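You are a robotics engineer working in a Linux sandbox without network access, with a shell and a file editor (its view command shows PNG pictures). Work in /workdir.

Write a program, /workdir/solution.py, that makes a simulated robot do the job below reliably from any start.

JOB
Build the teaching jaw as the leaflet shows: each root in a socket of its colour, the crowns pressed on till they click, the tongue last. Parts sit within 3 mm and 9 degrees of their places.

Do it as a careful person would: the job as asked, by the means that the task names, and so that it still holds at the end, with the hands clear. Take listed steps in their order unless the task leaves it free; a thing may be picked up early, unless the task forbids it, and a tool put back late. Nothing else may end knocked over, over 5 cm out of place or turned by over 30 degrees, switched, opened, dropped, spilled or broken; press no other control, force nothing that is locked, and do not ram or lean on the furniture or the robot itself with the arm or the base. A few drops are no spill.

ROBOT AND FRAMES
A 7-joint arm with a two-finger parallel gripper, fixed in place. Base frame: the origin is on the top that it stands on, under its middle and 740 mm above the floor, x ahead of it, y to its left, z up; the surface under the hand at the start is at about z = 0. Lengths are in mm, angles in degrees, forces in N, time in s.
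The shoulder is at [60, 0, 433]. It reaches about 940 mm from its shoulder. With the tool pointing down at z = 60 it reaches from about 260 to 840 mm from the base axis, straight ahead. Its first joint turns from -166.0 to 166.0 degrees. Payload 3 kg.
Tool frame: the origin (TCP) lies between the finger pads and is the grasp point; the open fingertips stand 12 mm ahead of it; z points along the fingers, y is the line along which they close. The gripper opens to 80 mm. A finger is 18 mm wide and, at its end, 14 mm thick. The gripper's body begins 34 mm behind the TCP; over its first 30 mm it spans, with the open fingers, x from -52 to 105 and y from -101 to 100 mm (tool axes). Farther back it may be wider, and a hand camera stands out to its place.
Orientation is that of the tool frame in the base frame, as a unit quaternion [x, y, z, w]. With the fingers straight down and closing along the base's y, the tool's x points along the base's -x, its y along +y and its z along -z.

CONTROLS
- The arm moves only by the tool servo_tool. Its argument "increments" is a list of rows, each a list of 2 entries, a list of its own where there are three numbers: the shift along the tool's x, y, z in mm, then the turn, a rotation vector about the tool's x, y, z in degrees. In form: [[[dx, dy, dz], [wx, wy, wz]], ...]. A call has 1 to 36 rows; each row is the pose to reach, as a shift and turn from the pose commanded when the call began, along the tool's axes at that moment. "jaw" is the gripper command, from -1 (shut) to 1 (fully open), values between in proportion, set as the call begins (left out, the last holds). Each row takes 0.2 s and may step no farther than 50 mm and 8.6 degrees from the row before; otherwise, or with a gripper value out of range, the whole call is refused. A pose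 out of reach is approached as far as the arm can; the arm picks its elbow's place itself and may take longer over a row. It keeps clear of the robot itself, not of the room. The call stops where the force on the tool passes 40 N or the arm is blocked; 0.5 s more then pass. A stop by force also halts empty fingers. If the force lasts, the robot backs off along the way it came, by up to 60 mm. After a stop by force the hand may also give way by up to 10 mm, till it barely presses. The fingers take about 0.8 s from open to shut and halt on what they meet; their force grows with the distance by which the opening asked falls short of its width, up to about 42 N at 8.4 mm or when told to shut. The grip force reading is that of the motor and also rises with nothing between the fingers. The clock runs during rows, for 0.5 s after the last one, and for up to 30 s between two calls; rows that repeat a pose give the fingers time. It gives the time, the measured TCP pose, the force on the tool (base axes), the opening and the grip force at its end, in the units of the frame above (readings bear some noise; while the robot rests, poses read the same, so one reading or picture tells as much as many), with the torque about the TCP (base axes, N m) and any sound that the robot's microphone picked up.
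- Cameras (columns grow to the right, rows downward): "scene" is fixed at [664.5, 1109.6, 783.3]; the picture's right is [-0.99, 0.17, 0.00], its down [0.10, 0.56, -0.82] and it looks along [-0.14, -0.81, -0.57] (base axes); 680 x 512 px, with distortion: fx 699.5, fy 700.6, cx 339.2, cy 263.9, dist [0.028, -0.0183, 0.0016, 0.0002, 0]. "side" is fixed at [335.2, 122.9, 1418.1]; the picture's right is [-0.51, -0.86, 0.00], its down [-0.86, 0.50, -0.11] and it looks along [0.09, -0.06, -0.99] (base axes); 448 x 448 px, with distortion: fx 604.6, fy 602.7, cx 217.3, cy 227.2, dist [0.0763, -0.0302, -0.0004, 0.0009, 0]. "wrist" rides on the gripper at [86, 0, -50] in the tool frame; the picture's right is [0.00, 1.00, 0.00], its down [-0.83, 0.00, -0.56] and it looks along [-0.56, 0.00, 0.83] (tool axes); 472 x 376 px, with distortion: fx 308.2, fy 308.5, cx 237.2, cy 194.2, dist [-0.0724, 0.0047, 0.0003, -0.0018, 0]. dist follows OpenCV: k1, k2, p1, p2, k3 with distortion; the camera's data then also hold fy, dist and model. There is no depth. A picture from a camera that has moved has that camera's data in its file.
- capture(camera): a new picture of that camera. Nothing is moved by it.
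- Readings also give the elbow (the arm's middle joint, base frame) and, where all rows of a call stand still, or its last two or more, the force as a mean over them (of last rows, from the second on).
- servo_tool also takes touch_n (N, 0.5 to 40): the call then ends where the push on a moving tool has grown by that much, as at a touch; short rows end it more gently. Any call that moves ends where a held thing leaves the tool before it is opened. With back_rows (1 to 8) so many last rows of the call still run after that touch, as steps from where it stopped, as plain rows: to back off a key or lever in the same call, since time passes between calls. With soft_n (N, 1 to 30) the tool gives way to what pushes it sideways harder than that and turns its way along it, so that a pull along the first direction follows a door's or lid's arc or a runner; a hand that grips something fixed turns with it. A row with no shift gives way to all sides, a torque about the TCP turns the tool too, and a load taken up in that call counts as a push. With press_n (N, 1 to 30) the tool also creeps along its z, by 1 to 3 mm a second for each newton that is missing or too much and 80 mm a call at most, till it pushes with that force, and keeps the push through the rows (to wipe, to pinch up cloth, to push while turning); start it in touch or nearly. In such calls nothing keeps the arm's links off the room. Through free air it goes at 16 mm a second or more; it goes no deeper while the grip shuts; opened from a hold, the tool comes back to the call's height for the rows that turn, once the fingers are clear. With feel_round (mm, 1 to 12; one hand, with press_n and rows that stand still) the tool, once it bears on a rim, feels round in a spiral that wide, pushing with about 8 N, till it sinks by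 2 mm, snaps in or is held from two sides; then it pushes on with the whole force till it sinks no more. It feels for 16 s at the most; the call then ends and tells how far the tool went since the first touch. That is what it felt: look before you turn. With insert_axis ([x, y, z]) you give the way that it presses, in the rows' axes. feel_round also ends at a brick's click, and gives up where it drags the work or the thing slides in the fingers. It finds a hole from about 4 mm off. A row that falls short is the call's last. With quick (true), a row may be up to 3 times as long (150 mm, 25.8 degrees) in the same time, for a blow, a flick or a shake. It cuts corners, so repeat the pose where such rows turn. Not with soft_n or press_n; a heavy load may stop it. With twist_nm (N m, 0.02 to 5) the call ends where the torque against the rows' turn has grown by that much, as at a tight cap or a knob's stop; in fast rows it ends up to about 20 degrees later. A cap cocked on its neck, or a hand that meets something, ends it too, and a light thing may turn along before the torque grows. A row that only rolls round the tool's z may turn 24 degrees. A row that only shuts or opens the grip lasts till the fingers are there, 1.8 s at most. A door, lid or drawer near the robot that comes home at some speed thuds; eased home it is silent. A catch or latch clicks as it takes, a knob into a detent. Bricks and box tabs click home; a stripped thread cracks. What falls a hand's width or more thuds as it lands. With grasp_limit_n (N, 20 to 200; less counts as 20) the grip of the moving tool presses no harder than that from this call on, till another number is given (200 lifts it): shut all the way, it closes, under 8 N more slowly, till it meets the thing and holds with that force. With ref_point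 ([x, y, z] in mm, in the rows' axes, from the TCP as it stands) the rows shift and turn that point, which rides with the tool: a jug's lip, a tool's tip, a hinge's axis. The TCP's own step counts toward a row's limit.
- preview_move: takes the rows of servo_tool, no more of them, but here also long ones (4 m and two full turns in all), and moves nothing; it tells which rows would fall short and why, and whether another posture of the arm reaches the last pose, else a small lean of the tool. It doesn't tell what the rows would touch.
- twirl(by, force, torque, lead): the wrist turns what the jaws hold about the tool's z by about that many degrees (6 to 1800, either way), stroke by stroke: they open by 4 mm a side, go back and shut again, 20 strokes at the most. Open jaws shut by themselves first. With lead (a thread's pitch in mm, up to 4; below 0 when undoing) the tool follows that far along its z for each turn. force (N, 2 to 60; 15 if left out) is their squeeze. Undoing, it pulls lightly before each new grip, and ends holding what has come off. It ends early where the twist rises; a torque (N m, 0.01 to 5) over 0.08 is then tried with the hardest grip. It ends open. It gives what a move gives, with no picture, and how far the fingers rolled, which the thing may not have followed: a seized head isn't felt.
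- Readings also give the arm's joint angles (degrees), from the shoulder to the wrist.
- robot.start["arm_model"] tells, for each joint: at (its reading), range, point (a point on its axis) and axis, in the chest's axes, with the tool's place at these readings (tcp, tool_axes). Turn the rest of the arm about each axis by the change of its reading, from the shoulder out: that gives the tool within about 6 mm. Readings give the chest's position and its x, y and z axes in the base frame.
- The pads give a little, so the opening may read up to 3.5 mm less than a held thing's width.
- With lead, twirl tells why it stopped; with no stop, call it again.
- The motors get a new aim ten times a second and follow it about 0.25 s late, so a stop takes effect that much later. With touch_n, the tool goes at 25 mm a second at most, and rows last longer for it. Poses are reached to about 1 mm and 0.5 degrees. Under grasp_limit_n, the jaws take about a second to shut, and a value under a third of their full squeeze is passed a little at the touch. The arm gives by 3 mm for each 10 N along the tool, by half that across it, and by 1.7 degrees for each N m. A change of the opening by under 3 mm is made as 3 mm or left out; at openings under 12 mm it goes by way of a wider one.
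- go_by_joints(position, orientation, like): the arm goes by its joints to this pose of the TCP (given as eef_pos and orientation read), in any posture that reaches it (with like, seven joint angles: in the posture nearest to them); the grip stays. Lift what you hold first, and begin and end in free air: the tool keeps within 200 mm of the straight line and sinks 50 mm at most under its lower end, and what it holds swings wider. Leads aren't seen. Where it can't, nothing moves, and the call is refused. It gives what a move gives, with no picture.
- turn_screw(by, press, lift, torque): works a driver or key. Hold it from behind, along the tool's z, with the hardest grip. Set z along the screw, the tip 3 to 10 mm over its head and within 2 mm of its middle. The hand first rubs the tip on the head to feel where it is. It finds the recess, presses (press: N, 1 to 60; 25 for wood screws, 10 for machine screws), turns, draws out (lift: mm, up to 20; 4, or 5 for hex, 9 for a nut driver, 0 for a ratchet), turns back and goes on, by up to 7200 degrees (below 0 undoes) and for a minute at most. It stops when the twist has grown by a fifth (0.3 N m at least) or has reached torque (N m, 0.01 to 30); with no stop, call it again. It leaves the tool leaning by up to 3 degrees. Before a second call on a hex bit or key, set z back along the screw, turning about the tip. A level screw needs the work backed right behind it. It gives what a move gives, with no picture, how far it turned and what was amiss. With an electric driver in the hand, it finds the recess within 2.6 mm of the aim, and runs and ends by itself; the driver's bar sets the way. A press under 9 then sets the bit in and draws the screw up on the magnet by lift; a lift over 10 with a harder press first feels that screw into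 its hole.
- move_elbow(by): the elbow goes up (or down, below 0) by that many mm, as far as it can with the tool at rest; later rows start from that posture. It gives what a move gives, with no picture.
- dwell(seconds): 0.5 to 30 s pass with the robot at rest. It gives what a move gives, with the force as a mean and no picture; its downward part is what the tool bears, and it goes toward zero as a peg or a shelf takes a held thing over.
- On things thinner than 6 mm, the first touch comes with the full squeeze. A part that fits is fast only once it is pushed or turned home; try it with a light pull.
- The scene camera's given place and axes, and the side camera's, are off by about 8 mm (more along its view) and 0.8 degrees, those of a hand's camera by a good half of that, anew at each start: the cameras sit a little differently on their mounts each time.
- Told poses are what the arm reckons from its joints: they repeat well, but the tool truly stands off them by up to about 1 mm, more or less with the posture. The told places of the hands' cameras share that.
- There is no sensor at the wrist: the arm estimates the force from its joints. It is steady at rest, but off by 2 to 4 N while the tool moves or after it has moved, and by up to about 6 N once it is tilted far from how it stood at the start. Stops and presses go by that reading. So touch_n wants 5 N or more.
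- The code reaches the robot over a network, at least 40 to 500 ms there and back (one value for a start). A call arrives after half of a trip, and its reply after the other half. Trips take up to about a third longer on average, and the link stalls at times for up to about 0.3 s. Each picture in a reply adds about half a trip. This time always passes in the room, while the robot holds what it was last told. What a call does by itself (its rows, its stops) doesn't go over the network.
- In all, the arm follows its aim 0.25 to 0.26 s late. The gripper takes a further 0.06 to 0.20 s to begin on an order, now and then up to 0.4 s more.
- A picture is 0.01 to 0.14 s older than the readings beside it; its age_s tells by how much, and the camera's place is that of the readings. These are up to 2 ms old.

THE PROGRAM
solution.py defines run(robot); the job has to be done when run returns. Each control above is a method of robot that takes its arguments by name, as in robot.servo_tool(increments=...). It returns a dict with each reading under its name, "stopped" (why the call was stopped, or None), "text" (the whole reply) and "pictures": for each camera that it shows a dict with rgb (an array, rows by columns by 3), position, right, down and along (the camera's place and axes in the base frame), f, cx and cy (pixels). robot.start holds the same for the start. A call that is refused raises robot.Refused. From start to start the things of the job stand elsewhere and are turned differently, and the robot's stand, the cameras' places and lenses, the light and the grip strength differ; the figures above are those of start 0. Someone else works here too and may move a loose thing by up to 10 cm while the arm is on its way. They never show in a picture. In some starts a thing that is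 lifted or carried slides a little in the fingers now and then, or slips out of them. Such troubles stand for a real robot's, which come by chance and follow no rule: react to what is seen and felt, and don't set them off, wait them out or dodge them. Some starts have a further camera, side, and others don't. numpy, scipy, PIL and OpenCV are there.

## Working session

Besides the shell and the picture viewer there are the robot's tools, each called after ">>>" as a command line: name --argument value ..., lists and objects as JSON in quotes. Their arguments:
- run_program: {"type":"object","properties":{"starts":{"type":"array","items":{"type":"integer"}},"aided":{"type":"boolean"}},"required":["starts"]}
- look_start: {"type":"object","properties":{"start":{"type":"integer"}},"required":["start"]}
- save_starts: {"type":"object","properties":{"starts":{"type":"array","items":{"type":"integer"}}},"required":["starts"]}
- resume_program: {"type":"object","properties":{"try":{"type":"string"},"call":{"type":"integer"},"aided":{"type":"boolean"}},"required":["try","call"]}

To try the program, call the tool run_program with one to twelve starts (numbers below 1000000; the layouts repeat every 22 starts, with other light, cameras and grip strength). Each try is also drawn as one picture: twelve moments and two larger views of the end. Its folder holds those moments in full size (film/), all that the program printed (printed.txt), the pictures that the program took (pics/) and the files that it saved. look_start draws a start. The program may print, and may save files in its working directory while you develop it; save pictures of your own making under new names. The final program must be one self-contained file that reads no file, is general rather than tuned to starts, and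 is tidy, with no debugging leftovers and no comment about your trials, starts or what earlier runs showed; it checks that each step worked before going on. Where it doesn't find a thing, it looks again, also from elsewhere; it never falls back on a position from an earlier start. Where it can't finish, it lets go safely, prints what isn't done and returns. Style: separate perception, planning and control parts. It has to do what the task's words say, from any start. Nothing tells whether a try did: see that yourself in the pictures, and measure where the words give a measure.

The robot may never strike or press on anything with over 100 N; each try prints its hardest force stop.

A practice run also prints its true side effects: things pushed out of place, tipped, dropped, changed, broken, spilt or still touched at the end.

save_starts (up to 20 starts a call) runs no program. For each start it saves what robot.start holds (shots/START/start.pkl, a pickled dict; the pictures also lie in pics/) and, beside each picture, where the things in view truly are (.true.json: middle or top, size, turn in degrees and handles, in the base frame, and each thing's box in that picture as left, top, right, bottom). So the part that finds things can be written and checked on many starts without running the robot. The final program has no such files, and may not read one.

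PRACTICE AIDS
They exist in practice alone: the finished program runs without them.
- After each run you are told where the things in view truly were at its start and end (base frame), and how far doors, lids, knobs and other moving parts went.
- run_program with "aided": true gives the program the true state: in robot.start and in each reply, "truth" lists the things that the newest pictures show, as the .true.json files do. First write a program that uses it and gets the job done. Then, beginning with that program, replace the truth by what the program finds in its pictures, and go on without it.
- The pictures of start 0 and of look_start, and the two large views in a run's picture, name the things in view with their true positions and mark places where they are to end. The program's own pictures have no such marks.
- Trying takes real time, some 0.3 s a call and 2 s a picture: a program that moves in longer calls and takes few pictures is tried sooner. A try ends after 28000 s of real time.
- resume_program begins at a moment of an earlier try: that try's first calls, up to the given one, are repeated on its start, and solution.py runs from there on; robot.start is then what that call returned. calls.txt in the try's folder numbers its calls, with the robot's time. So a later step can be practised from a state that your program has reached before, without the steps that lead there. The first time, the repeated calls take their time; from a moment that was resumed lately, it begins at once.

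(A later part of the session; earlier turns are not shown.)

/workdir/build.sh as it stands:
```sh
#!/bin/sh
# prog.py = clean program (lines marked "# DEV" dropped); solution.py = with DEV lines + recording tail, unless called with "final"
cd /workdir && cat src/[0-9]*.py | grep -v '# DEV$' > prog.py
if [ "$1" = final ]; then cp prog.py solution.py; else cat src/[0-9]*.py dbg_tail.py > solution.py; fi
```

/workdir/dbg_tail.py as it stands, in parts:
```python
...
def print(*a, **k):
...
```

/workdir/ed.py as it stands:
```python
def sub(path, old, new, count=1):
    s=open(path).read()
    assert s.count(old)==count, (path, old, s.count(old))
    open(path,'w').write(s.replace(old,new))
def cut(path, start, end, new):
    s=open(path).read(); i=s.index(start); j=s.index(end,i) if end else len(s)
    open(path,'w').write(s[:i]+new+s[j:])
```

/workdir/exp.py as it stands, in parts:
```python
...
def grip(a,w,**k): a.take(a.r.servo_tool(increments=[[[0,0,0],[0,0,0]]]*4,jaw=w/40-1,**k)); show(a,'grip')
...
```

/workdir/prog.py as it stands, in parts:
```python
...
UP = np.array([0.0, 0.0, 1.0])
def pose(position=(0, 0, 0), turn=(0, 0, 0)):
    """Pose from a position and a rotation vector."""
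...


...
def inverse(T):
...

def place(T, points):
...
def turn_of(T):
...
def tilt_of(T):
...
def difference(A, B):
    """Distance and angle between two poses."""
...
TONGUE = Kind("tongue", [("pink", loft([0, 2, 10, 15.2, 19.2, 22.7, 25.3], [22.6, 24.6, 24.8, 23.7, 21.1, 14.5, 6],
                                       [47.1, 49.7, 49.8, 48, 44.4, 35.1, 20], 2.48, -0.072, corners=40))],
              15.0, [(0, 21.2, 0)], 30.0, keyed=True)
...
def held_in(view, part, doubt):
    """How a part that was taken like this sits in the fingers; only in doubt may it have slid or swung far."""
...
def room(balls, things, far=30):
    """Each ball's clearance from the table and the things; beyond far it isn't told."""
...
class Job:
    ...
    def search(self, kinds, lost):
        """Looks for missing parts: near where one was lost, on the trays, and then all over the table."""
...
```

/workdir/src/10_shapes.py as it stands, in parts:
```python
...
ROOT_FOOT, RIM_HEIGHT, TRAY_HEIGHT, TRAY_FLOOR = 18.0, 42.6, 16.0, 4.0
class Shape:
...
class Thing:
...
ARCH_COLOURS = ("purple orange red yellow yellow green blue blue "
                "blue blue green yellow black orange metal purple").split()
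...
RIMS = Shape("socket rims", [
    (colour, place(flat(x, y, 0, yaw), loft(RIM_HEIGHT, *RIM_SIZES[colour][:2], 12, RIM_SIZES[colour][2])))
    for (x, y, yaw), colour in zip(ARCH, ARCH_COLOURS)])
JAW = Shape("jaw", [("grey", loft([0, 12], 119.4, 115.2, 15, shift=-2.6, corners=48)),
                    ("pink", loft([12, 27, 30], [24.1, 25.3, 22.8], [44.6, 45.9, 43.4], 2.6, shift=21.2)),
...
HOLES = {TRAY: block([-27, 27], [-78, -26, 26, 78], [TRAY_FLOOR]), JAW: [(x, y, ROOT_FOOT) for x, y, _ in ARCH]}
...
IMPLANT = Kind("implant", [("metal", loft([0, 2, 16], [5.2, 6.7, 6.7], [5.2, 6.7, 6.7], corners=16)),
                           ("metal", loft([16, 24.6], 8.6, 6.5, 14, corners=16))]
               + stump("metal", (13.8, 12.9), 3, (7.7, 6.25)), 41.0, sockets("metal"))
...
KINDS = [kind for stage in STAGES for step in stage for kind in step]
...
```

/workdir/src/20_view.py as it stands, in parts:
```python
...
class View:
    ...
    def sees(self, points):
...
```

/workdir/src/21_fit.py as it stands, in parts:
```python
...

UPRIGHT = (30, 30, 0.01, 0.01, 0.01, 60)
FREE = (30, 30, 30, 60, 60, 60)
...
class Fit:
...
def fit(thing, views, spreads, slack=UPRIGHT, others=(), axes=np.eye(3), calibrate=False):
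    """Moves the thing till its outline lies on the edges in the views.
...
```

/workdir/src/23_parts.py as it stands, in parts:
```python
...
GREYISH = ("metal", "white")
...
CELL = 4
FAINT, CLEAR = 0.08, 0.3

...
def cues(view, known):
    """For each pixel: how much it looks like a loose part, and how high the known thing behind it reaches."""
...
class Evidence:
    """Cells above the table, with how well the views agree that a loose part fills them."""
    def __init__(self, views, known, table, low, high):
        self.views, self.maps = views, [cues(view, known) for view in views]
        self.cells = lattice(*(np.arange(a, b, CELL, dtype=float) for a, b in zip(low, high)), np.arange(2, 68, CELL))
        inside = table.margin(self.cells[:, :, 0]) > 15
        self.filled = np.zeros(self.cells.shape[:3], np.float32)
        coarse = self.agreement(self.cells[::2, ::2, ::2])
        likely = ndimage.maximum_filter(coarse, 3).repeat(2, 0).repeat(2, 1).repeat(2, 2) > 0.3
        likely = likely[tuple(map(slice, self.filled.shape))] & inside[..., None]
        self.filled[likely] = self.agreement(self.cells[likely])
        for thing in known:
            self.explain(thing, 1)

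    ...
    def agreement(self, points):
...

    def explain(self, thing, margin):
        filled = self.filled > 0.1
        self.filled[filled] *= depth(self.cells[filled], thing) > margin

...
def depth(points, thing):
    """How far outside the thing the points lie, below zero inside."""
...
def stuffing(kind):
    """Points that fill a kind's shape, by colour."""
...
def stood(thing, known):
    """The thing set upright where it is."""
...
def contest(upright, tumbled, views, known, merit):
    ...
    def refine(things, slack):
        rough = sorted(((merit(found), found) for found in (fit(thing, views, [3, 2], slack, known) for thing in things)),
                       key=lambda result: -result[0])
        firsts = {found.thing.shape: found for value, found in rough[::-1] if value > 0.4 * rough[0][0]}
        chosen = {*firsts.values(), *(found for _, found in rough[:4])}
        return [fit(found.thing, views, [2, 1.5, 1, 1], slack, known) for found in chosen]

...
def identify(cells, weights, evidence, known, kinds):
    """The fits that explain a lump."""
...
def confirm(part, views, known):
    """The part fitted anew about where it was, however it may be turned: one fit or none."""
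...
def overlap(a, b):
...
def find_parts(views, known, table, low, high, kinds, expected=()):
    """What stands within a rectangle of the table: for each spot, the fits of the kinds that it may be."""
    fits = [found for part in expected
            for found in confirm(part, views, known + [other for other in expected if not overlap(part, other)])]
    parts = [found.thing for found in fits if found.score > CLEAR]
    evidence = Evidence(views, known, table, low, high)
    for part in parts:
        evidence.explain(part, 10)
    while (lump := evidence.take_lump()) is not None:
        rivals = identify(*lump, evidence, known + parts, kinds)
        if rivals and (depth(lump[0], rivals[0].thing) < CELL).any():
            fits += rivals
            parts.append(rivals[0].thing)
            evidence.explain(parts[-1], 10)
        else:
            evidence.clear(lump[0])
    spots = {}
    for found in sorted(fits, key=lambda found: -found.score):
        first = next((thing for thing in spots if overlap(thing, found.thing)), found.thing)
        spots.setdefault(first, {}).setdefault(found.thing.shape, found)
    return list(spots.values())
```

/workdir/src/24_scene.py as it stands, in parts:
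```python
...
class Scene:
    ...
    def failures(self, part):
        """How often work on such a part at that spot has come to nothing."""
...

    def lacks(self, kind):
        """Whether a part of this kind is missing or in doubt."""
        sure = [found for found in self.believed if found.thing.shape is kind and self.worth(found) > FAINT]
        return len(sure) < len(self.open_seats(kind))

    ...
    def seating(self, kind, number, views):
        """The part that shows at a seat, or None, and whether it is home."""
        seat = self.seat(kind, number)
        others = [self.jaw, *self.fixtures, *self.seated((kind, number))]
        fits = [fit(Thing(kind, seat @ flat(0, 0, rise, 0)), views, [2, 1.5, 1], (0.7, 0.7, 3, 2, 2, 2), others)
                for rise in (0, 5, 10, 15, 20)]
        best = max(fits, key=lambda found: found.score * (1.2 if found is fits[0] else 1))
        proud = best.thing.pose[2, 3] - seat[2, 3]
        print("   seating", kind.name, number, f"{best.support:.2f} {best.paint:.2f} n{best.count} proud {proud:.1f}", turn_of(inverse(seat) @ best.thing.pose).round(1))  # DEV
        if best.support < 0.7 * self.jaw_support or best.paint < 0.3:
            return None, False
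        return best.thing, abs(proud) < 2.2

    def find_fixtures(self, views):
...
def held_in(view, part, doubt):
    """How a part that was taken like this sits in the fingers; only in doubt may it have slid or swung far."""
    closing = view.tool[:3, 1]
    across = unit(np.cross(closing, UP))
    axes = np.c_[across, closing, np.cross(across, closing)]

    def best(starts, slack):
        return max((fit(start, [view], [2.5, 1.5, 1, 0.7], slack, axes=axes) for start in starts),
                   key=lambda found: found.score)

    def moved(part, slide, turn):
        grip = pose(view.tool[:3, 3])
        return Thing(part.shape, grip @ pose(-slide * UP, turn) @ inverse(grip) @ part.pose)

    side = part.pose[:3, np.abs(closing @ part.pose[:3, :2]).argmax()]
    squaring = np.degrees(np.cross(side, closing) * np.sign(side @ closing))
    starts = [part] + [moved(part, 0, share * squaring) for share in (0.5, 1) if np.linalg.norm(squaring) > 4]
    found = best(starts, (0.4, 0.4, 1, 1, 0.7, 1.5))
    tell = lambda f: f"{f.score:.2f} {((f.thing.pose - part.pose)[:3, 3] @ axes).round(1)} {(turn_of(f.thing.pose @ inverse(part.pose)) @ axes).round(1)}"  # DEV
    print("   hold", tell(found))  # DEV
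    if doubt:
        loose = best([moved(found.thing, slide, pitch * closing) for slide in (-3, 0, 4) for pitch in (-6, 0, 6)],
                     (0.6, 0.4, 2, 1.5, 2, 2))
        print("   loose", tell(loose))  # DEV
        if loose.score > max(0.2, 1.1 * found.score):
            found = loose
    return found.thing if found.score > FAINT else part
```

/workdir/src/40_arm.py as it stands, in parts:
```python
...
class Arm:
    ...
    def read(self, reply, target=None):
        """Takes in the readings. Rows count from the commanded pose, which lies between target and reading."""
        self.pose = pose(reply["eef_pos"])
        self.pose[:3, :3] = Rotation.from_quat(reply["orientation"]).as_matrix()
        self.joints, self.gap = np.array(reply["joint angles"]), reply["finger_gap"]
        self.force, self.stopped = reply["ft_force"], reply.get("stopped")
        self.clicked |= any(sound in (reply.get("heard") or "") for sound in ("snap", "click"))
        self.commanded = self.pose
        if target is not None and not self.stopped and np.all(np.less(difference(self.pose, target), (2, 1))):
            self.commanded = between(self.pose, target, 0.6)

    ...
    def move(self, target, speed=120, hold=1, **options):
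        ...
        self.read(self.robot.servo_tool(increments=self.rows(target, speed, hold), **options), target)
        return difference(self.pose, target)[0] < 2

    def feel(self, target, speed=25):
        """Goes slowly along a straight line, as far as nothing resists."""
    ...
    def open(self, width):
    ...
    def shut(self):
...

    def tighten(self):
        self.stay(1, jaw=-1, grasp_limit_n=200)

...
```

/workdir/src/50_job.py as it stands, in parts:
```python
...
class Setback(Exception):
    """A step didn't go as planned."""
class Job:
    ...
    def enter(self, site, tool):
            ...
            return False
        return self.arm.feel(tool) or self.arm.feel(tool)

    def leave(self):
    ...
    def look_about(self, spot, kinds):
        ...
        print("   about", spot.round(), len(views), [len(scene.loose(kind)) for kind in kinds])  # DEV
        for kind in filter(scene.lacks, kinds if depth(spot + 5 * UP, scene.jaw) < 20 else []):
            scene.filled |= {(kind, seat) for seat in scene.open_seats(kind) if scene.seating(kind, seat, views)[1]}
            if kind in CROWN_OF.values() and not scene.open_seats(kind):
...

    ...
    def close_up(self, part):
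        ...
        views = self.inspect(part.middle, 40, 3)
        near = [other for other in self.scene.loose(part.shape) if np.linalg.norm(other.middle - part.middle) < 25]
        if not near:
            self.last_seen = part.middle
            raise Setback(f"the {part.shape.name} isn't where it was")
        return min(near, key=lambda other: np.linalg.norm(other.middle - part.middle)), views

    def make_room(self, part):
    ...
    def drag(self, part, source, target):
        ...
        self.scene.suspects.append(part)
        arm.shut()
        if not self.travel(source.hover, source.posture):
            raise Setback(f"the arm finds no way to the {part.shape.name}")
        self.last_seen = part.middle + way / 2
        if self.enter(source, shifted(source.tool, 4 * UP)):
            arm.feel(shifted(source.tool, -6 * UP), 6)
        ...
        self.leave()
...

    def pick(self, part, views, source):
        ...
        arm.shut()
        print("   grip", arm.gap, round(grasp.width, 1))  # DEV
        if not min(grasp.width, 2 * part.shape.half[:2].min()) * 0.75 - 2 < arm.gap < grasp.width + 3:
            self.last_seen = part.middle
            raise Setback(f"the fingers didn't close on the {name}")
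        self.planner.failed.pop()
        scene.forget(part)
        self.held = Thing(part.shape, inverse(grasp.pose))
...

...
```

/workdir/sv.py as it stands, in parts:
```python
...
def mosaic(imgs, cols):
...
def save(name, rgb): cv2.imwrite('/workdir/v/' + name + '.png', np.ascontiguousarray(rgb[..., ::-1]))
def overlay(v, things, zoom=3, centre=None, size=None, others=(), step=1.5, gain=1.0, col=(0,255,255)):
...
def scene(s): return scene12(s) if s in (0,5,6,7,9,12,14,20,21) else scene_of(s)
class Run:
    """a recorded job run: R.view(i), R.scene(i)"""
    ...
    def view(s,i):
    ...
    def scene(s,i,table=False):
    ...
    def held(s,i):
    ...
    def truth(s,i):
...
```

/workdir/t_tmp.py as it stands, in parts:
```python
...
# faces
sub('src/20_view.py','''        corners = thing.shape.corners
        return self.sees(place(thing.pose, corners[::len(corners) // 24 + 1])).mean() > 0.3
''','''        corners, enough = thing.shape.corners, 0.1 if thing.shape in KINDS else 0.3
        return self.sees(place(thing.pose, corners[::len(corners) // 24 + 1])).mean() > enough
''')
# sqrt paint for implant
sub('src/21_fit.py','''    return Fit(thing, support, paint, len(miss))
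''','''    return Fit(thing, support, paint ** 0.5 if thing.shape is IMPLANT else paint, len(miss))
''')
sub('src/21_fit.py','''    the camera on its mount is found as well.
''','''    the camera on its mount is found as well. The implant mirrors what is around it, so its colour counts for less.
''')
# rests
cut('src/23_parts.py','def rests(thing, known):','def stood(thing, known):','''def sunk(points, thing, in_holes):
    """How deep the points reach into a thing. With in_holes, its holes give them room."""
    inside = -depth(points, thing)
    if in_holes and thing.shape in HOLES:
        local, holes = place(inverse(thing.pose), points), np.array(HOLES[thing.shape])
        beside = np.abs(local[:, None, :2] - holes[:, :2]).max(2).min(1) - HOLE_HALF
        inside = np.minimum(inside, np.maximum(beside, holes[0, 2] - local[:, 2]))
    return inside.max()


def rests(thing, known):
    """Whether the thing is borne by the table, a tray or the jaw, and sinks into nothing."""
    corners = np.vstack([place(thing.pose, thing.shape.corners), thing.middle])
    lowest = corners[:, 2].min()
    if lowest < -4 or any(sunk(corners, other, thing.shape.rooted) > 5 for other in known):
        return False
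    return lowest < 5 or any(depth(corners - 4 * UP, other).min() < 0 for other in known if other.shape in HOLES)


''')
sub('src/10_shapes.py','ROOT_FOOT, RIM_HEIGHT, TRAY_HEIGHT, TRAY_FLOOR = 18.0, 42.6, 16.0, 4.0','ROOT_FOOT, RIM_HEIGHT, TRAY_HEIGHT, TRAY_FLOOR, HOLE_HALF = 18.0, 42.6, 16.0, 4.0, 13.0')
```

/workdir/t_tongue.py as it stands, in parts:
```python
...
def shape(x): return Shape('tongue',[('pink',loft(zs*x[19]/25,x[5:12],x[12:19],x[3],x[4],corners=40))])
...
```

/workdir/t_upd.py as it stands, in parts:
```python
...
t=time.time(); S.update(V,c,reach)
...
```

```bash
cd /workdir && cat >> t_tmp.py <<'EOF'
EOF
cat > t_ed.py <<'EOF'
from ed import *
# faces
sub('src/20_view.py','''        corners = thing.shape.corners
        return self.sees(place(thing.pose, corners[::len(corners) // 24 + 1])).mean() > 0.3
''','''        corners, enough = thing.shape.corners, 0.1 if thing.shape in KINDS else 0.3
        return self.sees(place(thing.pose, corners[::len(corners) // 24 + 1])).mean() > enough
''')
sub('src/21_fit.py','''    return Fit(thing, support, paint, len(miss))
''','''    return Fit(thing, support, paint ** 0.5 if thing.shape is IMPLANT else paint, len(miss))
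''')
sub('src/21_fit.py','''    the camera on its mount is found as well.
''','''    the camera on its mount is found as well. The implant mirrors what is around it, so its colour counts for less.
''')
cut('src/23_parts.py','def rests(thing, known):','def stood(thing, known):','''def sunk(points, thing, in_holes):
    """How deep the points reach into a thing. With in_holes, its holes give them room."""
    inside = -depth(points, thing)
    if in_holes and thing.shape in HOLES:
        local, holes = place(inverse(thing.pose), points), np.array(HOLES[thing.shape])
        beside = np.abs(local[:, None, :2] - holes[:, :2]).max(2).min(1) - HOLE_HALF
        inside = np.minimum(inside, np.maximum(beside, holes[0, 2] - local[:, 2]))
    return inside.max()


def rests(thing, known):
    """Whether the thing is borne by the table, a tray or the jaw, and sinks into nothing."""
    corners = np.vstack([place(thing.pose, thing.shape.corners), thing.middle])
    lowest = corners[:, 2].min()
    if lowest < -4 or any(sunk(corners, other, thing.shape.rooted) > 5 for other in known):
        return False
    return lowest < 5 or any(depth(corners - 4 * UP, other).min() < 0 for other in known if other.shape in HOLES)


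''')
sub('src/10_shapes.py','ROOT_FOOT, RIM_HEIGHT, TRAY_HEIGHT, TRAY_FLOOR = 18.0, 42.6, 16.0, 4.0','ROOT_FOOT, RIM_HEIGHT, TRAY_HEIGHT, TRAY_FLOOR, HOLE_HALF = 18.0, 42.6, 16.0, 4.0, 13.0')
sub('src/23_parts.py','''        self.views, self.maps = views, [cues(view, known) for view in views]
''','''        self.views, self.known, self.maps = views, known, [cues(view, known) for view in views]
''')
sub('src/23_parts.py','''    def explain(self, thing, margin):
''','''    def borne_out(self, fits):
        """The fits that still count. Trays are grey too, so a grey part counts as far as it stands out from them."""
        for found in fits:
            if set(found.thing.shape.colours) & set(GREYISH):
                points = place(found.thing.pose, np.vstack(list(stuffing(found.thing.shape).values())))
                outside = np.min([depth(points, thing) for thing in self.known], 0) > 0
                share = (self.agreement(points) * outside).sum() / (outside.sum() + 1)
                found.paint *= np.clip((share - 0.15) / 0.2, 0, 1)
        return [found for found in fits if found.score > FAINT]

    def explain(self, thing, margin):
''')
sub('src/23_parts.py','''    fits = [found for part in expected
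            for found in confirm(part, views, known + [other for other in expected if not overlap(part, other)])]
    parts = [found.thing for found in fits if found.score > CLEAR]
    evidence = Evidence(views, known, table, low, high)
''','''    evidence, fits = Evidence(views, known, table, low, high), []
    for part in expected:
        fits += evidence.borne_out(confirm(part, views, known + [one for one in expected if not overlap(part, one)]))
    parts = [found.thing for found in fits if found.score > CLEAR]
''')
sub('src/23_parts.py','''        rivals = identify(*lump, evidence, known + parts, kinds)
''','''        rivals = evidence.borne_out(identify(*lump, evidence, known + parts, kinds))
''')
sub('src/23_parts.py','''        rough = sorted(((merit(found), found) for found in (fit(thing, views, [3, 2], slack, known) for thing in things)),
                       key=lambda result: -result[0])
''','''        rough = [fit(thing, views, [3, 2], slack, known) for thing in things]
        rough = sorted(zip(map(merit, rough), rough), key=lambda result: -result[0])
''')
sub('src/23_parts.py','FAINT, CLEAR = 0.08, 0.3','FAINT, DIM, CLEAR = 0.08, 0.13, 0.3')
# seating
sub('src/24_scene.py','''        if best.support < 0.7 * self.jaw_support or best.paint < 0.3:
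            return None, False
        return best.thing, abs(proud) < 2.2
''','''        if kind is IMPLANT:
            shows = best.support > fit(Thing(IMPLANT_RIM, self.jaw.pose), views, [1, 0.8], FIXED, others).support
        else:
            shows = best.support * best.paint > 0.37 * self.jaw_support
        return (best.thing, abs(proud) < 2.2) if shows else (None, False)
''')
sub('src/24_scene.py','''        """The part that shows at a seat, or None, and whether it is home."""
''','''        """The part that shows at a seat, or None, and whether it is home.

        The implant looks much like its socket, so it is told by whether its own outline or the socket's rim shows.
        """
''')
sub('src/21_fit.py','''UPRIGHT = (30''','''FIXED = (0.01,) * 6
UPRIGHT = (30''')
sub('src/10_shapes.py','''JAW = Shape("jaw", [''','''IMPLANT_RIM = Shape("implant's rim", [("metal", RIMS.pieces[ARCH_COLOURS.index("metal")])])
JAW = Shape("jaw", [''')
# in hand
sub('src/24_scene.py','''    if doubt:
        loose = best([moved(found.thing, slide, pitch * closing) for slide in (-3, 0, 4) for pitch in (-6, 0, 6)],
                     (0.6, 0.4, 2, 1.5, 2, 2))
''','''    if doubt or found.score < DIM:
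        loose = best([moved(found.thing, slide, pitch * closing) for slide in range(-4, 21, 4) for pitch in (-6, 0, 6)],
                     (0.6, 0.4, 2, 1.5, 2, 2))
''')
# arm
sub('src/40_arm.py','''        self.clicked |= any(''','''        self.struck = "passed its limit" in (self.stopped or "")
        self.clicked |= any(''')
sub('src/40_arm.py','''        return difference(self.pose, target)[0] < 2
''','''        return difference(self.pose, target)[0] < 2 and not self.struck
''')
sub('src/40_arm.py','''    def tighten(self):
''','''    def grip(self, narrowest):
        """Shuts the fingers on something at least that wide, and tells whether they hold it.

        Where they close at a slant, one of them could wedge against the table, so then they go in small steps.
        """
        before, gap = self.force, np.inf
        while abs(self.pose[2, 1]) > 0.03 and self.gap < gap - 2:
            gap = self.gap
            self.open(gap - 4)
            if self.stopped or self.gap < narrowest or np.linalg.norm(np.subtract(self.force, before)) > 15:
                return False
        self.shut()
        return self.gap > narrowest and not self.stopped

    def tighten(self):
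''')
sub('src/50_job.py','''        return self.arm.feel(tool) or self.arm.feel(tool)
''','''        return self.arm.feel(tool) or (not self.arm.struck and self.arm.feel(tool))
''')
sub('src/50_job.py','''        arm.shut()
        print("   grip", arm.gap, round(grasp.width, 1))  # DEV
        if not min(grasp.width, 2 * part.shape.half[:2].min()) * 0.75 - 2 < arm.gap < grasp.width + 3:
            self.last_seen = part.middle
''','''        if not arm.grip(min(grasp.width, 2 * part.shape.half[:2].min()) * 0.75 - 2) or arm.gap > grasp.width + 3:
            print("   grip", arm.gap, round(grasp.width, 1))  # DEV
            self.last_seen = part.middle
''')
sub('src/50_job.py','''        self.planner.failed.pop()
''','''        print("   grip", arm.gap, round(grasp.width, 1))  # DEV
        self.planner.failed.pop()
''')
sub('src/50_job.py','''        for kind in filter(scene.lacks, kinds if depth(spot + 5 * UP, scene.jaw) < 20 else []):
''','''        for kind in kinds if depth(spot + 5 * UP, scene.jaw) < 20 else []:
''')
sub('src/50_job.py','''        near = [other for other in self.scene.loose(part.shape) if np.linalg.norm(other.middle - part.middle) < 25]
        if not near:
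            self.last_seen = part.middle
            raise Setback(f"the {part.shape.name} isn't where it was")
        return min(near, key=lambda other: np.linalg.norm(other.middle - part.middle)), views
''','''        found = self.scene.nearest(part)
        if found is None:
            self.last_seen = part.middle
            raise Setback(f"the {part.shape.name} isn't where it was")
        print("   close", f"{found.support:.2f} {found.paint:.2f} n{found.count} ={found.score:.2f}")  # DEV
        if found.score < DIM and not self.scene.failures(part):
            raise Setback(f"what looks like the {part.shape.name} may be something else")
        return found.thing, views
''')
sub('src/24_scene.py','''    def lacks(self, kind):
''','''    def nearest(self, part):
        """The believed fit of such a part at about that spot, or None."""
        away = {found: np.linalg.norm(found.thing.middle - part.middle)
                for found in self.believed if found.thing.shape is part.shape}
        return min((found for found in away if away[found] < 25), key=away.get, default=None)

    def lacks(self, kind):
''')
EOF
python3 t_ed.py && ./build.sh && export OMP_NUM_THREADS=1 && python3 t_upd.py 018_start42 "[130,131,132,133]" "$(python3 - <<'EOF'
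from sv import *
R=Run('018_start42')
print([tuple(t['centre']) for t in R.truth(131) if 'implant' in t['name']][0])
EOF
)" 140; grep -n "scene.loose\|\.loose(" src/*.py | grep -v DEV
```

```text
before
  molar stump [363. 358.  19.] tilt0 yaw-104 s0.58 p0.78 n418 =0.41
  gold crown [644. 479.   9.] tilt0 yaw-123 s0.37 p0.75 n635 =0.26
  steel crown [484. 316.  26.] tilt0 yaw-133 s0.16 p0.97 n172 =0.13
  white crown [473. 318.  25.] tilt0 yaw137 s0.16 p0.68 n307 =0.10
after 3.9s
  gold crown [644. 479.   9.] tilt0 yaw-123 s0.37 p0.75 n635 =0.26 *
  steel crown [484. 316.  26.] tilt0 yaw-133 s0.16 p0.97 n172 =0.13
  white crown [473. 318.  25.] tilt0 yaw137 s0.16 p0.68 n307 =0.10
  molar stump [363. 358.  19.] tilt0 yaw-104 s0.51 p0.77 n425 =0.36 *
  steel crown [446. 463.  14.] tilt41 yaw-175 s0.30 p0.78 n166 =0.19
  implant [445. 466.  11.] tilt72 yaw-128 s0.26 p0.66 n284 =0.15 *
```

```bash
cd /workdir && export OMP_NUM_THREADS=1 && (python3 t_parts.py 0 1 2 3 4 5 6 7 8 9 10 > v/pa.txt 2>&1 &  python3 t_parts.py 11 12 13 14 15 16 17 18 19 20 21 > v/pb.txt 2>&1; wait); cat v/pa.txt v/pb.txt | cut -c1-200 | head -60
```

```text
Still running in the background as job /tmp/bash_jobs.1000/2d71f3121f13 (pid 9149).
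```

```bash
cd /workdir && cat > t_hold.py <<'EOF'
"""in-hand fits on logged runs vs truth"""
from sv import *
import re
for name in sys.argv[1:]:
    R=Run(name); idx=[int(re.search(r' p(\d+)',l).group(1))-1 for l in open(f'runs/{name}/out.txt') if re.search(r'\]\s+hold',l)]
    errs=[]
    for i in idx:
        h=R.held(i); v=R.view(i)
        if h is None: continue
        t0=time.time(); f=held_in(v,h,False); dt=time.time()-t0
        tr=[t for t in R.truth(i) if t['name']=='model '+h.shape.name and np.linalg.norm(np.array(t['centre'])-h.middle)<45]
        mv=difference(h.pose,f.pose)
        if tr:
            c=np.array(tr[0]['centre']); a,b=np.linalg.norm(c-h.middle),np.linalg.norm(c-f.middle); errs.append((a,b))
            if max(a,b)>2 or dt>0.5: print(name,i,h.shape.name,f'err before {a:.1f} after {b:.1f}',(f.middle-c).round(1),'tilt',tr[0]['tilt'],round(tilt_of(f.pose)),f'{dt:.1f}s')
        elif mv[0]>2 or mv[1]>3: print(name,i,h.shape.name,'moved',np.round(mv,1),(f.middle-h.middle).round(1),f'{dt:.1f}s')
    print(name,np.mean(errs,0)); sys.stdout.flush()
EOF
cat v/pa.txt v/pb.txt | cut -c1-200 | head -60
```

```text
0 68s 20 dropped [] med [1.24 0.6  0.33] minscore 0.17 {}
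1 60s 20 dropped [] med [1.09 1.73 0.2 ] minscore 0.11 {}
  EXTRA steel crown@[532. 354.  10.] tilt0 sup0.29 p0.59 n234
  BAD incisor@[ 313. -109.   25.] tilt0 sup0.26 p0.48 n262 true model incisor d0.9 yawerr-150 tilt0
2 62s 23 dropped [0.18, 0.09, 0.08] med [0.94 0.96 0.31] minscore 0.15 {}
3 58s 19 dropped [0.1] med [0.98 2.77 0.2 ] minscore 0.14 {'incisor': 2}
  EXTRA gold crown@[301. 146.   9.] tilt0 sup0.26 p0.68 n480
  EXTRA wisdom tooth@[628.  50.  22.] tilt0 sup0.27 p0.67 n349
  MISS model incisor [229.0, -90.0, 29.0] tilt0
  MISS model incisor [193.0, -130.0, 29.0] tilt0
4 60s 20 dropped [] med [1.06 2.62 0.22] minscore 0.13 {}
  EXTRA steel crown@[786.  96.  16.] tilt162 sup0.47 p0.73 n113
5 61s 20 dropped [] med [1.03 1.43 0.29] minscore 0.24 {}
6 71s 23 dropped [0.11, 0.1, 0.09] med [1.37 1.02 0.28] minscore 0.15 {}
  BAD implant@[688. 196.  23.] tilt0 sup0.24 p0.92 n262 true model implant d1.5 yawerr87 tilt0
7 76s 21 dropped [0.09] med [1.05 2.04 0.2 ] minscore 0.08 {}
  BAD wisdom tooth@[686. 366.  22.] tilt0 sup0.33 p0.69 n419 true model wisdom tooth d1.4 yawerr-90 tilt0
  EXTRA steel crown@[834. 202.  10.] tilt0 sup0.31 p0.68 n250
  EXTRA gold crown@[807. 290.   9.] tilt0 sup0.29 p0.67 n474
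8 54s 22 dropped [0.11, 0.09] med [1.52 0.94 0.33] minscore 0.19 {}
11 46s 22 dropped [0.11, 0.11] med [1.08 0.95 0.3 ] minscore 0.13 {}
12 65s 22 dropped [0.1, 0.09] med [1.07 1.86 0.21] minscore 0.12 {}
  BAD premolar stump@[350. -44.  23.] tilt0 sup0.27 p0.52 n299 true model premolar stump d2.4 yawerr-14 tilt0
13 53s 23 dropped [0.24, 0.18, 0.11] med [1.15 0.99 0.26] minscore 0.09 {}
  EXTRA white crown@[622. 618.   9.] tilt0 sup0.34 p0.55 n278
  EXTRA steel crown@[402. 508.  10.] tilt0 sup0.29 p0.80 n215
  BAD incisor@[367.  65.  26.] tilt13 sup0.34 p0.62 n215 true model incisor d2.8 yawerr175 tilt0
14 77s 22 dropped [0.21, 0.13] med [1.08 1.81 0.27] minscore 0.13 {}
  BAD implant@[424. 339.  10.] tilt74 sup0.26 p0.70 n360 true model implant d1.9 yawerr-40 tilt74
15 50s 22 dropped [0.13, 0.1] med [1.11 1.91 0.23] minscore 0.1 {}
16 54s 24 dropped [0.12, 0.1, 0.09, 0.08] med [1.48 1.66 0.21] minscore 0.1 {}
  EXTRA steel crown@[366. 639.  16.] tilt169 sup0.46 p0.89 n84
  EXTRA gold crown@[412. 705.   9.] tilt0 sup0.31 p0.68 n399
  BAD molar@[363.  54.  27.] tilt0 sup0.27 p0.59 n359 true model molar d1.0 yawerr-89 tilt0
17 60s 26 dropped [0.19, 0.16, 0.13, 0.12] med [1.36 1.18 0.21] minscore 0.09 {'premolar': 2}
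  EXTRA wisdom tooth@[508. 288.  22.] tilt0 sup0.42 p0.36 n431
  BAD implant@[289.  -3.  32.] tilt42 sup0.24 p0.80 n283 true model premolar d5.5 yawerr44 tilt0
  EXTRA steel crown@[524. 380.   8.] tilt10 sup0.47 p0.36 n206
  MISS model implant [776.0, 116.0, 20.0] tilt0
18 52s 20 dropped [] med [1.21 1.33 0.24] minscore 0.16 {}
  BAD molar@[320. -24.  25.] tilt7 sup0.37 p0.61 n346 true model molar d3.4 yawerr89 tilt0
  EXTRA white crown@[768. 389.   9.] tilt0 sup0.39 p0.51 n359
  EXTRA steel crown@[827. 310.  10.] tilt0 sup0.25 p0.67 n217
19 63s 23 dropped [0.1, 0.09, 0.08] med [0.97 1.66 0.27] minscore 0.12 {}
20 76s 20 dropped [] med [1.43 1.35 0.31] minscore 0.13 {}
  BAD canine@[321.  46.   7.] tilt84 sup0.53 p0.74 n438 true model canine d1.1 yawerr-13 tilt84
```

```bash
cd /workdir && export OMP_NUM_THREADS=1 && tail -n 6 v/pa.txt | cut -c1-200; tail -n 3 v/pb.txt | cut -c1-200; mkdir -p old && cat bak/src_018/[0-9]*.py | grep -v '# DEV$' > old/prog.py && cp sv.py tl.py t_parts.py old/ && mkdir -p old/v && (cd old && python3 t_parts.py 17 3 > ../v/pc.txt 2>&1 &  python3 t_hold.py 018_start32 018_start37 018_start38 018_start40 018_start42 015_start30 015_start33 015_start22 > v/pd.txt 2>&1; wait); cat v/pc.txt v/pd.txt | cut -c1-180 | head -70
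```

```text
9 74s 21 dropped [0.09] med [1.28 1.14 0.26] minscore 0.2 {}
10 51s 22 dropped [0.16, 0.13, 0.09] med [1.5  1.54 0.21] minscore 0.13 {'premolar': 2}
  BAD molar@[ 345. -134.   24.] tilt7 sup0.30 p0.54 n285 true model molar d4.4 yawerr-90 tilt0
  EXTRA wisdom tooth@[655. 192.  26.] tilt0 sup0.20 p0.48 n313
  BAD incisor@[318. -18.  25.] tilt6 sup0.33 p0.45 n228 true model incisor d4.4 yawerr-177 tilt0
  MISS model premolar [284.0, 22.0, 29.0] tilt0
20 76s 20 dropped [] med [1.43 1.35 0.31] minscore 0.13 {}
  BAD canine@[321.  46.   7.] tilt84 sup0.53 p0.74 n438 true model canine d1.1 yawerr-13 tilt84
21 60s 22 dropped [0.08, 0.08] med [1.37 1.89 0.21] minscore 0.09 {}
17 61s 28 dropped [0.14, 0.13, 0.12, 0.11] med [1.36 1.21 0.21] minscore 0.09 {'premolar': 2}
  EXTRA steel crown@[524. 380.   8.] tilt10 sup0.47 p0.51 n206
  EXTRA wisdom tooth@[508. 288.  22.] tilt0 sup0.42 p0.36 n431
  MISS model premolar [293.0, 0.0, 29.0] tilt0
3 63s 21 dropped [0.14, 0.13, 0.08] med [0.98 2.77 0.19] minscore 0.14 {'incisor': 2}
  EXTRA gold crown@[301. 146.   9.] tilt0 sup0.26 p0.68 n480
  EXTRA wisdom tooth@[628.  50.  22.] tilt0 sup0.27 p0.67 n349
  MISS model incisor [229.0, -90.0, 29.0] tilt0
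  MISS model incisor [193.0, -130.0, 29.0] tilt0
018_start32 37 incisor err before 18.5 after 0.7 [-0.6 -0.3  0.2] tilt 1 5 0.1s
018_start32 38 incisor err before 19.2 after 1.5 [-1.4  0.6 -0. ] tilt 2 3 0.1s
018_start32 39 incisor err before 18.6 after 2.7 [-0.1  2.   1.9] tilt 3 4 0.1s
018_start32 40 incisor err before 18.2 after 2.9 [-1.1  1.9  1.9] tilt 3 5 0.1s
018_start32 41 incisor err before 18.0 after 1.6 [ 1.  -0.9 -0.9] tilt 3 5 0.1s
018_start32 42 incisor err before 17.9 after 2.0 [ 1.5  1.2 -0.8] tilt 4 5 0.1s
018_start32 43 incisor err before 16.8 after 3.9 [-0.9  3.2 -2.1] tilt 9 6 0.1s
018_start32 156 implant err before 2.1 after 0.3 [-0.2 -0.1  0.1] tilt 0 0 0.0s
018_start32 174 white crown moved [5.  0.2] [ 0.4  0.1 -5. ] 0.2s
018_start32 [6.02 1.32]
018_start37 [0.79 0.8 ]
018_start38 [1.04 1.14]
018_start40 75 premolar err before 1.7 after 2.3 [-0.6 -1.5 -1.7] tilt 1 1 0.0s
018_start40 107 molar err before 3.7 after 3.2 [-1.6 -0.8 -2.6] tilt 3 4 0.2s
018_start40 131 wisdom tooth err before 1.5 after 2.2 [ 0.2 -1.5 -1.6] tilt 1 0 0.0s
018_start40 [1.27 1.58]
018_start42 37 incisor err before 1.2 after 2.1 [-0.5 -0.1 -2. ] tilt 0 0 0.0s
018_start42 72 canine err before 2.0 after 1.7 [-0.4  0.5 -1.6] tilt 1 0 0.0s
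018_start42 324 tongue moved [8.7 5.8] [-0.1  3.3 -7.4] 0.1s
018_start42 [0.91 1.2 ]
015_start30 49 incisor err before 2.7 after 2.4 [-2.  -1.3 -0.3] tilt 6 0 0.0s
015_start30 50 incisor err before 2.8 after 2.5 [-2.1 -1.1 -0.7] tilt 6 0 0.0s
015_start30 51 incisor err before 2.8 after 2.7 [-0.  -2.5 -1.2] tilt 7 0 0.0s
015_start30 52 incisor err before 3.3 after 3.0 [ 1.9 -1.9 -1.3] tilt 7 0 0.0s
015_start30 53 incisor err before 2.1 after 2.1 [ 1.8 -0.3 -1. ] tilt 7 0 0.1s
015_start30 54 incisor err before 3.3 after 2.8 [ 2.  -1.9 -0.5] tilt 7 0 0.1s
015_start30 131 premolar stump err before 2.3 after 1.1 [-0.3  0.2  1.1] tilt 0 1 0.0s
015_start30 137 implant err before 8.5 after 1.0 [ 0.3 -0.8 -0.6] tilt 1 1 0.1s
015_start30 143 molar stump err before 4.5 after 2.0 [-0.4 -0.9  1.7] tilt 0 1 0.0s
015_start30 [1.84 1.24]
015_start33 101 wisdom tooth err before 3.5 after 2.9 [-0.8 -0.  -2.8] tilt 1 0 0.2s
015_start33 102 wisdom tooth err before 4.7 after 1.9 [-0.9 -0.6  1.6] tilt 5 0 0.0s
015_start33 130 wisdom tooth moved [5.9 9.6] [-0.7 -2.4 -1.4] 0.0s
015_start33 154 molar stump err before 1.7 after 2.3 [-2.   0.6 -1. ] tilt 0 1 0.0s
015_start33 166 steel crown moved [2.6 5.2] [-0.3  0.6 -2.6] 0.1s
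015_start33 172 white crown moved [ 1.9 10.4] [-0.8  1.4  1.8] 0.2s
015_start33 [1.46 1.22]
015_start22 189 tongue moved [2.2 1.4] [ 0.9 -0.9 -1.8] 0.0s
015_start22 [0.91 1.06]
```

```bash
cd /workdir && for x in "018_start32 175" "018_start42 325" "015_start33 167" "015_start33 173"; do set -- $x; echo == $x; grep -A5 -E "p$2 .*hold" runs/$1/out.txt | cut -c1-150 | head -7; done; cat > t_tmp.py <<'EOF'
from sv import *
ims=[]
for run,idx in (('018_start32',[174]),('018_start42',[324]),('015_start33',[166,172,130]),('018_start40',[107])):
    R=Run(run)
    for i in idx:
        v=R.view(i); h=R.held(i); c=place(v.tool,(0,0,8)); z,s=(2,200) if h.shape is TONGUE else (3.33,120)
        if h.shape is TONGUE: z,s=1.2,333
        im=overlay(v,[h],z,c,s,others=[],step=2); b=overlay(v,[held_in(v,h,False)],z,c,s,others=[],step=2,col=(255,0,0)); m=(b==(255,0,0)).all(2); im[m]=(255,0,0)
        cv2.putText(im,f'{run[-2:]} {i}',(5,20),0,.7,(255,255,0),2); ims.append(im)
save('a',mosaic(ims,3))
EOF
OMP_NUM_THREADS=1 python3 t_tmp.py
```

```text
== 018_start32 175
[646 p175 t1281]    hold 0.07 [0.1 0.  5. ] [-0.1 -0.4  0.2]
[650 p175 t1290]    short 4.5 [0.4 0.3] [1.4, 2.0, 1.8] False 
[661 p178 t1304] white crown [550.3 425.    9.1] yaw -180 tilt 0 lean0 askew0 roll0 w29.5+9 tcp[ 0. -0. 14.] tools 0->0 cost1.3 seat0 z45
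[664 p179 t1311]    hover 0.69 0.70 131 [0.7 0.4] [0.1 0.2] 0.61 0.67
[669 p179 t1320]    grip 28.9 29.5
[674 p180 t1327]    hold 0.24 [-0.4  0.1 -1.5] [ 0.2 -0.5 -0.5]
== 018_start42 325
[1017 p325 t2020]    hold 0.07 [-0.9 -0.2  0.1] [-0.4  0.5  0.2]
[1021 p325 t2027]    short 3.4 [ 0.3 -0.6] [0.1, -2.8, 1.6] False 
[1032 p328 t2042] tongue [ 176.1 -321.8   12.6] yaw 0 tilt 0 lean0 askew0 roll0 w50.5+9 tcp[-0.  0. 15.] tools 0->0 cost2.1 seat0 z30
[1035 p329 t2051]    hover 0.75 0.89 116 [0.8 0.1] [0.1 0. ] 0.69 0.91
[1040 p329 t2060]    grip 48.3 50.5
[1046 p330 t2071]    hold 0.23 [ 0.8  0.2 -1.5] [0.  0.1 0.1]
== 015_start33 167
[600 p167 t1367]    hold 0.11 [-0.1  0.  -1.9] [ 0.2  1.2 -0. ]
[600 p167 t1367]    jaw 0.49/0.45 n169 shift 1.6
[604 p167 t1375]    short 2.4 [ 0.7 -0. ] [0.8, -1.7, 3.1] False 
[604 p167 t1375]    short 2.4 [ 0.7 -0. ] [0.8, -1.7, 3.1] False 
[612 p167 t1387]    THUMB True [0.4 0.3 1.6]
[616 p168 t1391]    seating steel crown 0 0.46 0.75 n86 proud 1.3 [-0.4 -1.5 -0.2]
== 015_start33 173
[636 p173 t1434]    hold 0.09 [-0.3 -0.   1.7] [ 0.2 -0.6  0.3]
[636 p173 t1434]    jaw 0.52/0.45 n114 shift 0.6
[639 p173 t1440]    short 3.1 [ 0.6 -0.1] [-0.9, -1.7, 12.8] True 
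[643 p174 t1445]    seating white crown 0 0.69 0.92 n129 proud 1.2 [-0.2  0.8 -1. ]
[652 p177 t1459] gold crown [823.4 299.5   9. ] yaw -16 tilt 0 lean25 askew0 roll0 w28.5+9 tcp[ 0.  0. 18.] tools 25->25 cost4.4 TABLE [550. 425.] til
[654 p178 t1467]    hover 0.63 0.69 185 [0.4 0.5] [0.1 0.6] 0.58 0.75
```

View /workdir/v/a.png

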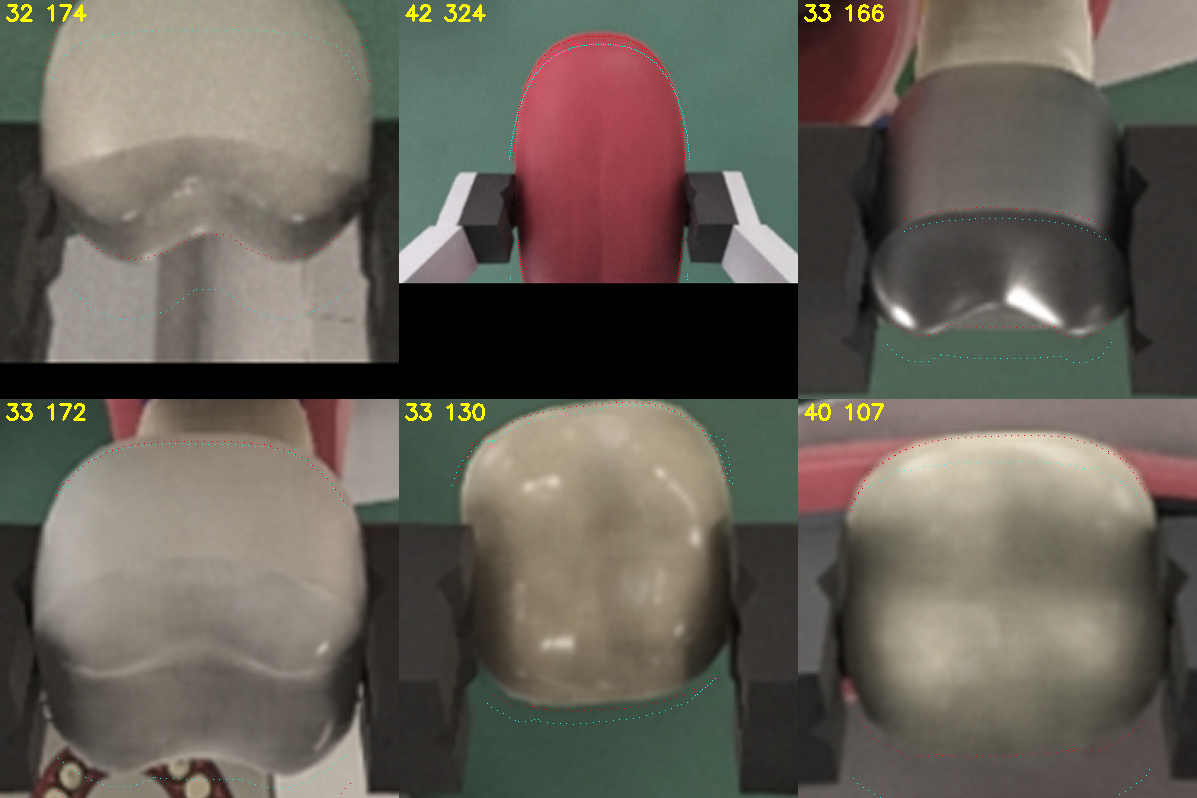

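```bash
cd /workdir && cat > t_ed.py <<'EOF'
from ed import *
cut('src/24_scene.py','''    found = best(starts, (0.4''','''    return found.thing if found.score > FAINT else part''','''    snug, loose = (0.4, 0.4, 1, 1, 0.7, 1.5), (0.6, 0.4, 2, 1.5, 2, 2)
    found = best(starts, snug)
    tell = lambda f: f"{f.score:.2f} {((f.thing.pose - part.pose)[:3, 3] @ axes).round(1)} {(turn_of(f.thing.pose @ inverse(part.pose)) @ axes).round(1)}"  # DEV
    print("   hold", tell(found))  # DEV
    if doubt or found.score < DIM:
        slid = best([moved(found.thing, slide, pitch * closing) for slide in range(-3, 22, 3)
                     for pitch in ((-6, 0, 6) if doubt else (0,))], loose if doubt else snug)
        print("   loose", tell(slid))  # DEV
        if slid.score > max(0.17, 1.1 * found.score):
            found = slid
''')
sub('src/24_scene.py','''only in doubt may it have slid or swung far."""''','''it may have slid, and in doubt also swung."""''')
EOF
python3 t_ed.py && ./build.sh && export OMP_NUM_THREADS=1 && (python3 t_hold.py 018_start32 018_start37 018_start38 018_start40 018_start42 018_start35 018_start31 > v/pc.txt 2>&1 & python3 t_hold.py  015_start30 015_start33 015_start22 015_start35 018_start41 018_start39 > v/pd.txt 2>&1; wait); cat v/pc.txt v/pd.txt | cut -c1-180 | head -70
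```

```text
018_start32 37 incisor err before 18.5 after 1.2 [-0.3 -1.1 -0.1] tilt 1 1 0.1s
018_start32 38 incisor err before 19.2 after 1.5 [-0.5 -0.6  1.3] tilt 2 0 0.1s
018_start32 39 incisor err before 18.6 after 0.8 [ 0.5  0.3 -0.7] tilt 3 1 0.1s
018_start32 40 incisor err before 18.2 after 0.8 [-0.1  0.5 -0.6] tilt 3 1 0.1s
018_start32 41 incisor err before 18.0 after 0.9 [-0.  -0.2 -0.9] tilt 3 1 0.1s
018_start32 42 incisor err before 17.9 after 1.1 [ 0.4  0.6 -0.9] tilt 4 0 0.1s
018_start32 43 incisor err before 16.8 after 3.1 [-0.9  1.9 -2.2] tilt 9 0 0.1s
018_start32 156 implant err before 2.1 after 0.3 [-0.2 -0.1  0.1] tilt 0 0 0.0s
018_start32 174 white crown moved [4.8 0.2] [ 0.2  0.1 -4.8] 0.1s
018_start32 [6.02 1.07]
018_start37 [0.79 0.8 ]
018_start38 [1.04 1.14]
018_start40 75 premolar err before 1.7 after 2.3 [-0.6 -1.5 -1.7] tilt 1 1 0.0s
018_start40 107 molar err before 3.7 after 2.3 [-0.1  0.2 -2.3] tilt 3 1 0.1s
018_start40 131 wisdom tooth err before 1.5 after 2.2 [ 0.2 -1.5 -1.6] tilt 1 0 0.0s
018_start40 [1.27 1.53]
018_start42 37 incisor err before 1.2 after 2.1 [-0.5 -0.1 -2. ] tilt 0 0 0.0s
018_start42 72 canine err before 2.0 after 1.7 [-0.4  0.5 -1.6] tilt 1 0 0.0s
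018_start42 324 tongue moved [7.2 2.2] [-0.1  2.3 -6.6] 0.0s
018_start42 [0.91 1.2 ]
018_start35 49 incisor err before 1.7 after 2.2 [-1.8  0.3 -1.3] tilt 0 1 0.0s
018_start35 96 molar err before 1.9 after 2.6 [-2.   1.5 -0.7] tilt 1 1 0.0s
018_start35 193 tongue moved [2.2 1. ] [-0.5 -0.5 -2.1] 0.0s
018_start35 [1.1  1.38]
018_start31 85 premolar err before 3.2 after 0.9 [-0.2  0.1 -0.9] tilt 14 11 0.0s
018_start31 [1.01 1.1 ]
015_start30 49 incisor err before 2.7 after 2.4 [-2.  -1.3 -0.3] tilt 6 0 0.0s
015_start30 50 incisor err before 2.8 after 2.5 [-2.1 -1.1 -0.7] tilt 6 0 0.0s
015_start30 51 incisor err before 2.8 after 2.7 [-0.  -2.5 -1.2] tilt 7 0 0.0s
015_start30 52 incisor err before 3.3 after 3.0 [ 1.9 -1.9 -1.3] tilt 7 0 0.0s
015_start30 53 incisor err before 2.1 after 2.1 [ 1.8 -0.3 -1. ] tilt 7 0 0.0s
015_start30 54 incisor err before 3.3 after 2.8 [ 2.  -1.9 -0.5] tilt 7 0 0.0s
015_start30 131 premolar stump err before 2.3 after 1.1 [-0.3  0.2  1.1] tilt 0 1 0.0s
015_start30 137 implant err before 8.5 after 1.3 [ 0.2 -0.6 -1.1] tilt 1 0 0.1s
015_start30 143 molar stump err before 4.5 after 2.0 [-0.4 -0.9  1.7] tilt 0 1 0.0s
015_start30 [1.84 1.25]
015_start33 101 wisdom tooth err before 3.5 after 2.6 [-0.8 -0.1 -2.4] tilt 1 0 0.1s
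015_start33 102 wisdom tooth err before 4.7 after 1.9 [-0.9 -0.6  1.6] tilt 5 0 0.0s
015_start33 130 wisdom tooth moved [5.9 9.6] [-0.7 -2.4 -1.4] 0.0s
015_start33 154 molar stump err before 1.7 after 2.3 [-2.   0.6 -1. ] tilt 0 1 0.0s
015_start33 166 steel crown moved [3.5 2.1] [-0.3  0.6 -3.5] 0.1s
015_start33 [1.46 1.2 ]
015_start22 189 tongue moved [2.2 1.4] [ 0.9 -0.9 -1.8] 0.0s
015_start22 [0.91 1.06]
015_start35 72 premolar err before 2.1 after 2.1 [-1.7  1.3  0.1] tilt 0 1 0.0s
015_start35 96 molar err before 2.2 after 2.9 [-2.5  1.4 -0. ] tilt 0 1 0.0s
015_start35 108 wisdom tooth err before 2.1 after 2.2 [-1.6  1.6 -0.3] tilt 1 0 0.0s
015_start35 126 molar stump err before 1.5 after 2.2 [-1.6  0.5 -1.4] tilt 0 1 0.0s
015_start35 [1.18 1.32]
018_start41 69 incisor err before 2.3 after 2.1 [ 1.4  1.  -1.2] tilt 0 1 0.0s
018_start41 93 premolar err before 1.1 after 2.2 [-1.1  0.6 -1.8] tilt 0 0 0.0s
018_start41 [0.9  1.03]
018_start39 128 molar stump err before 1.2 after 2.1 [-1.3  0.4 -1.7] tilt 0 1 0.0s
018_start39 175 tongue moved [2.2 0.6] [-0.1 -0.2 -2.2] 0.0s
018_start39 [0.92 1.12]
```

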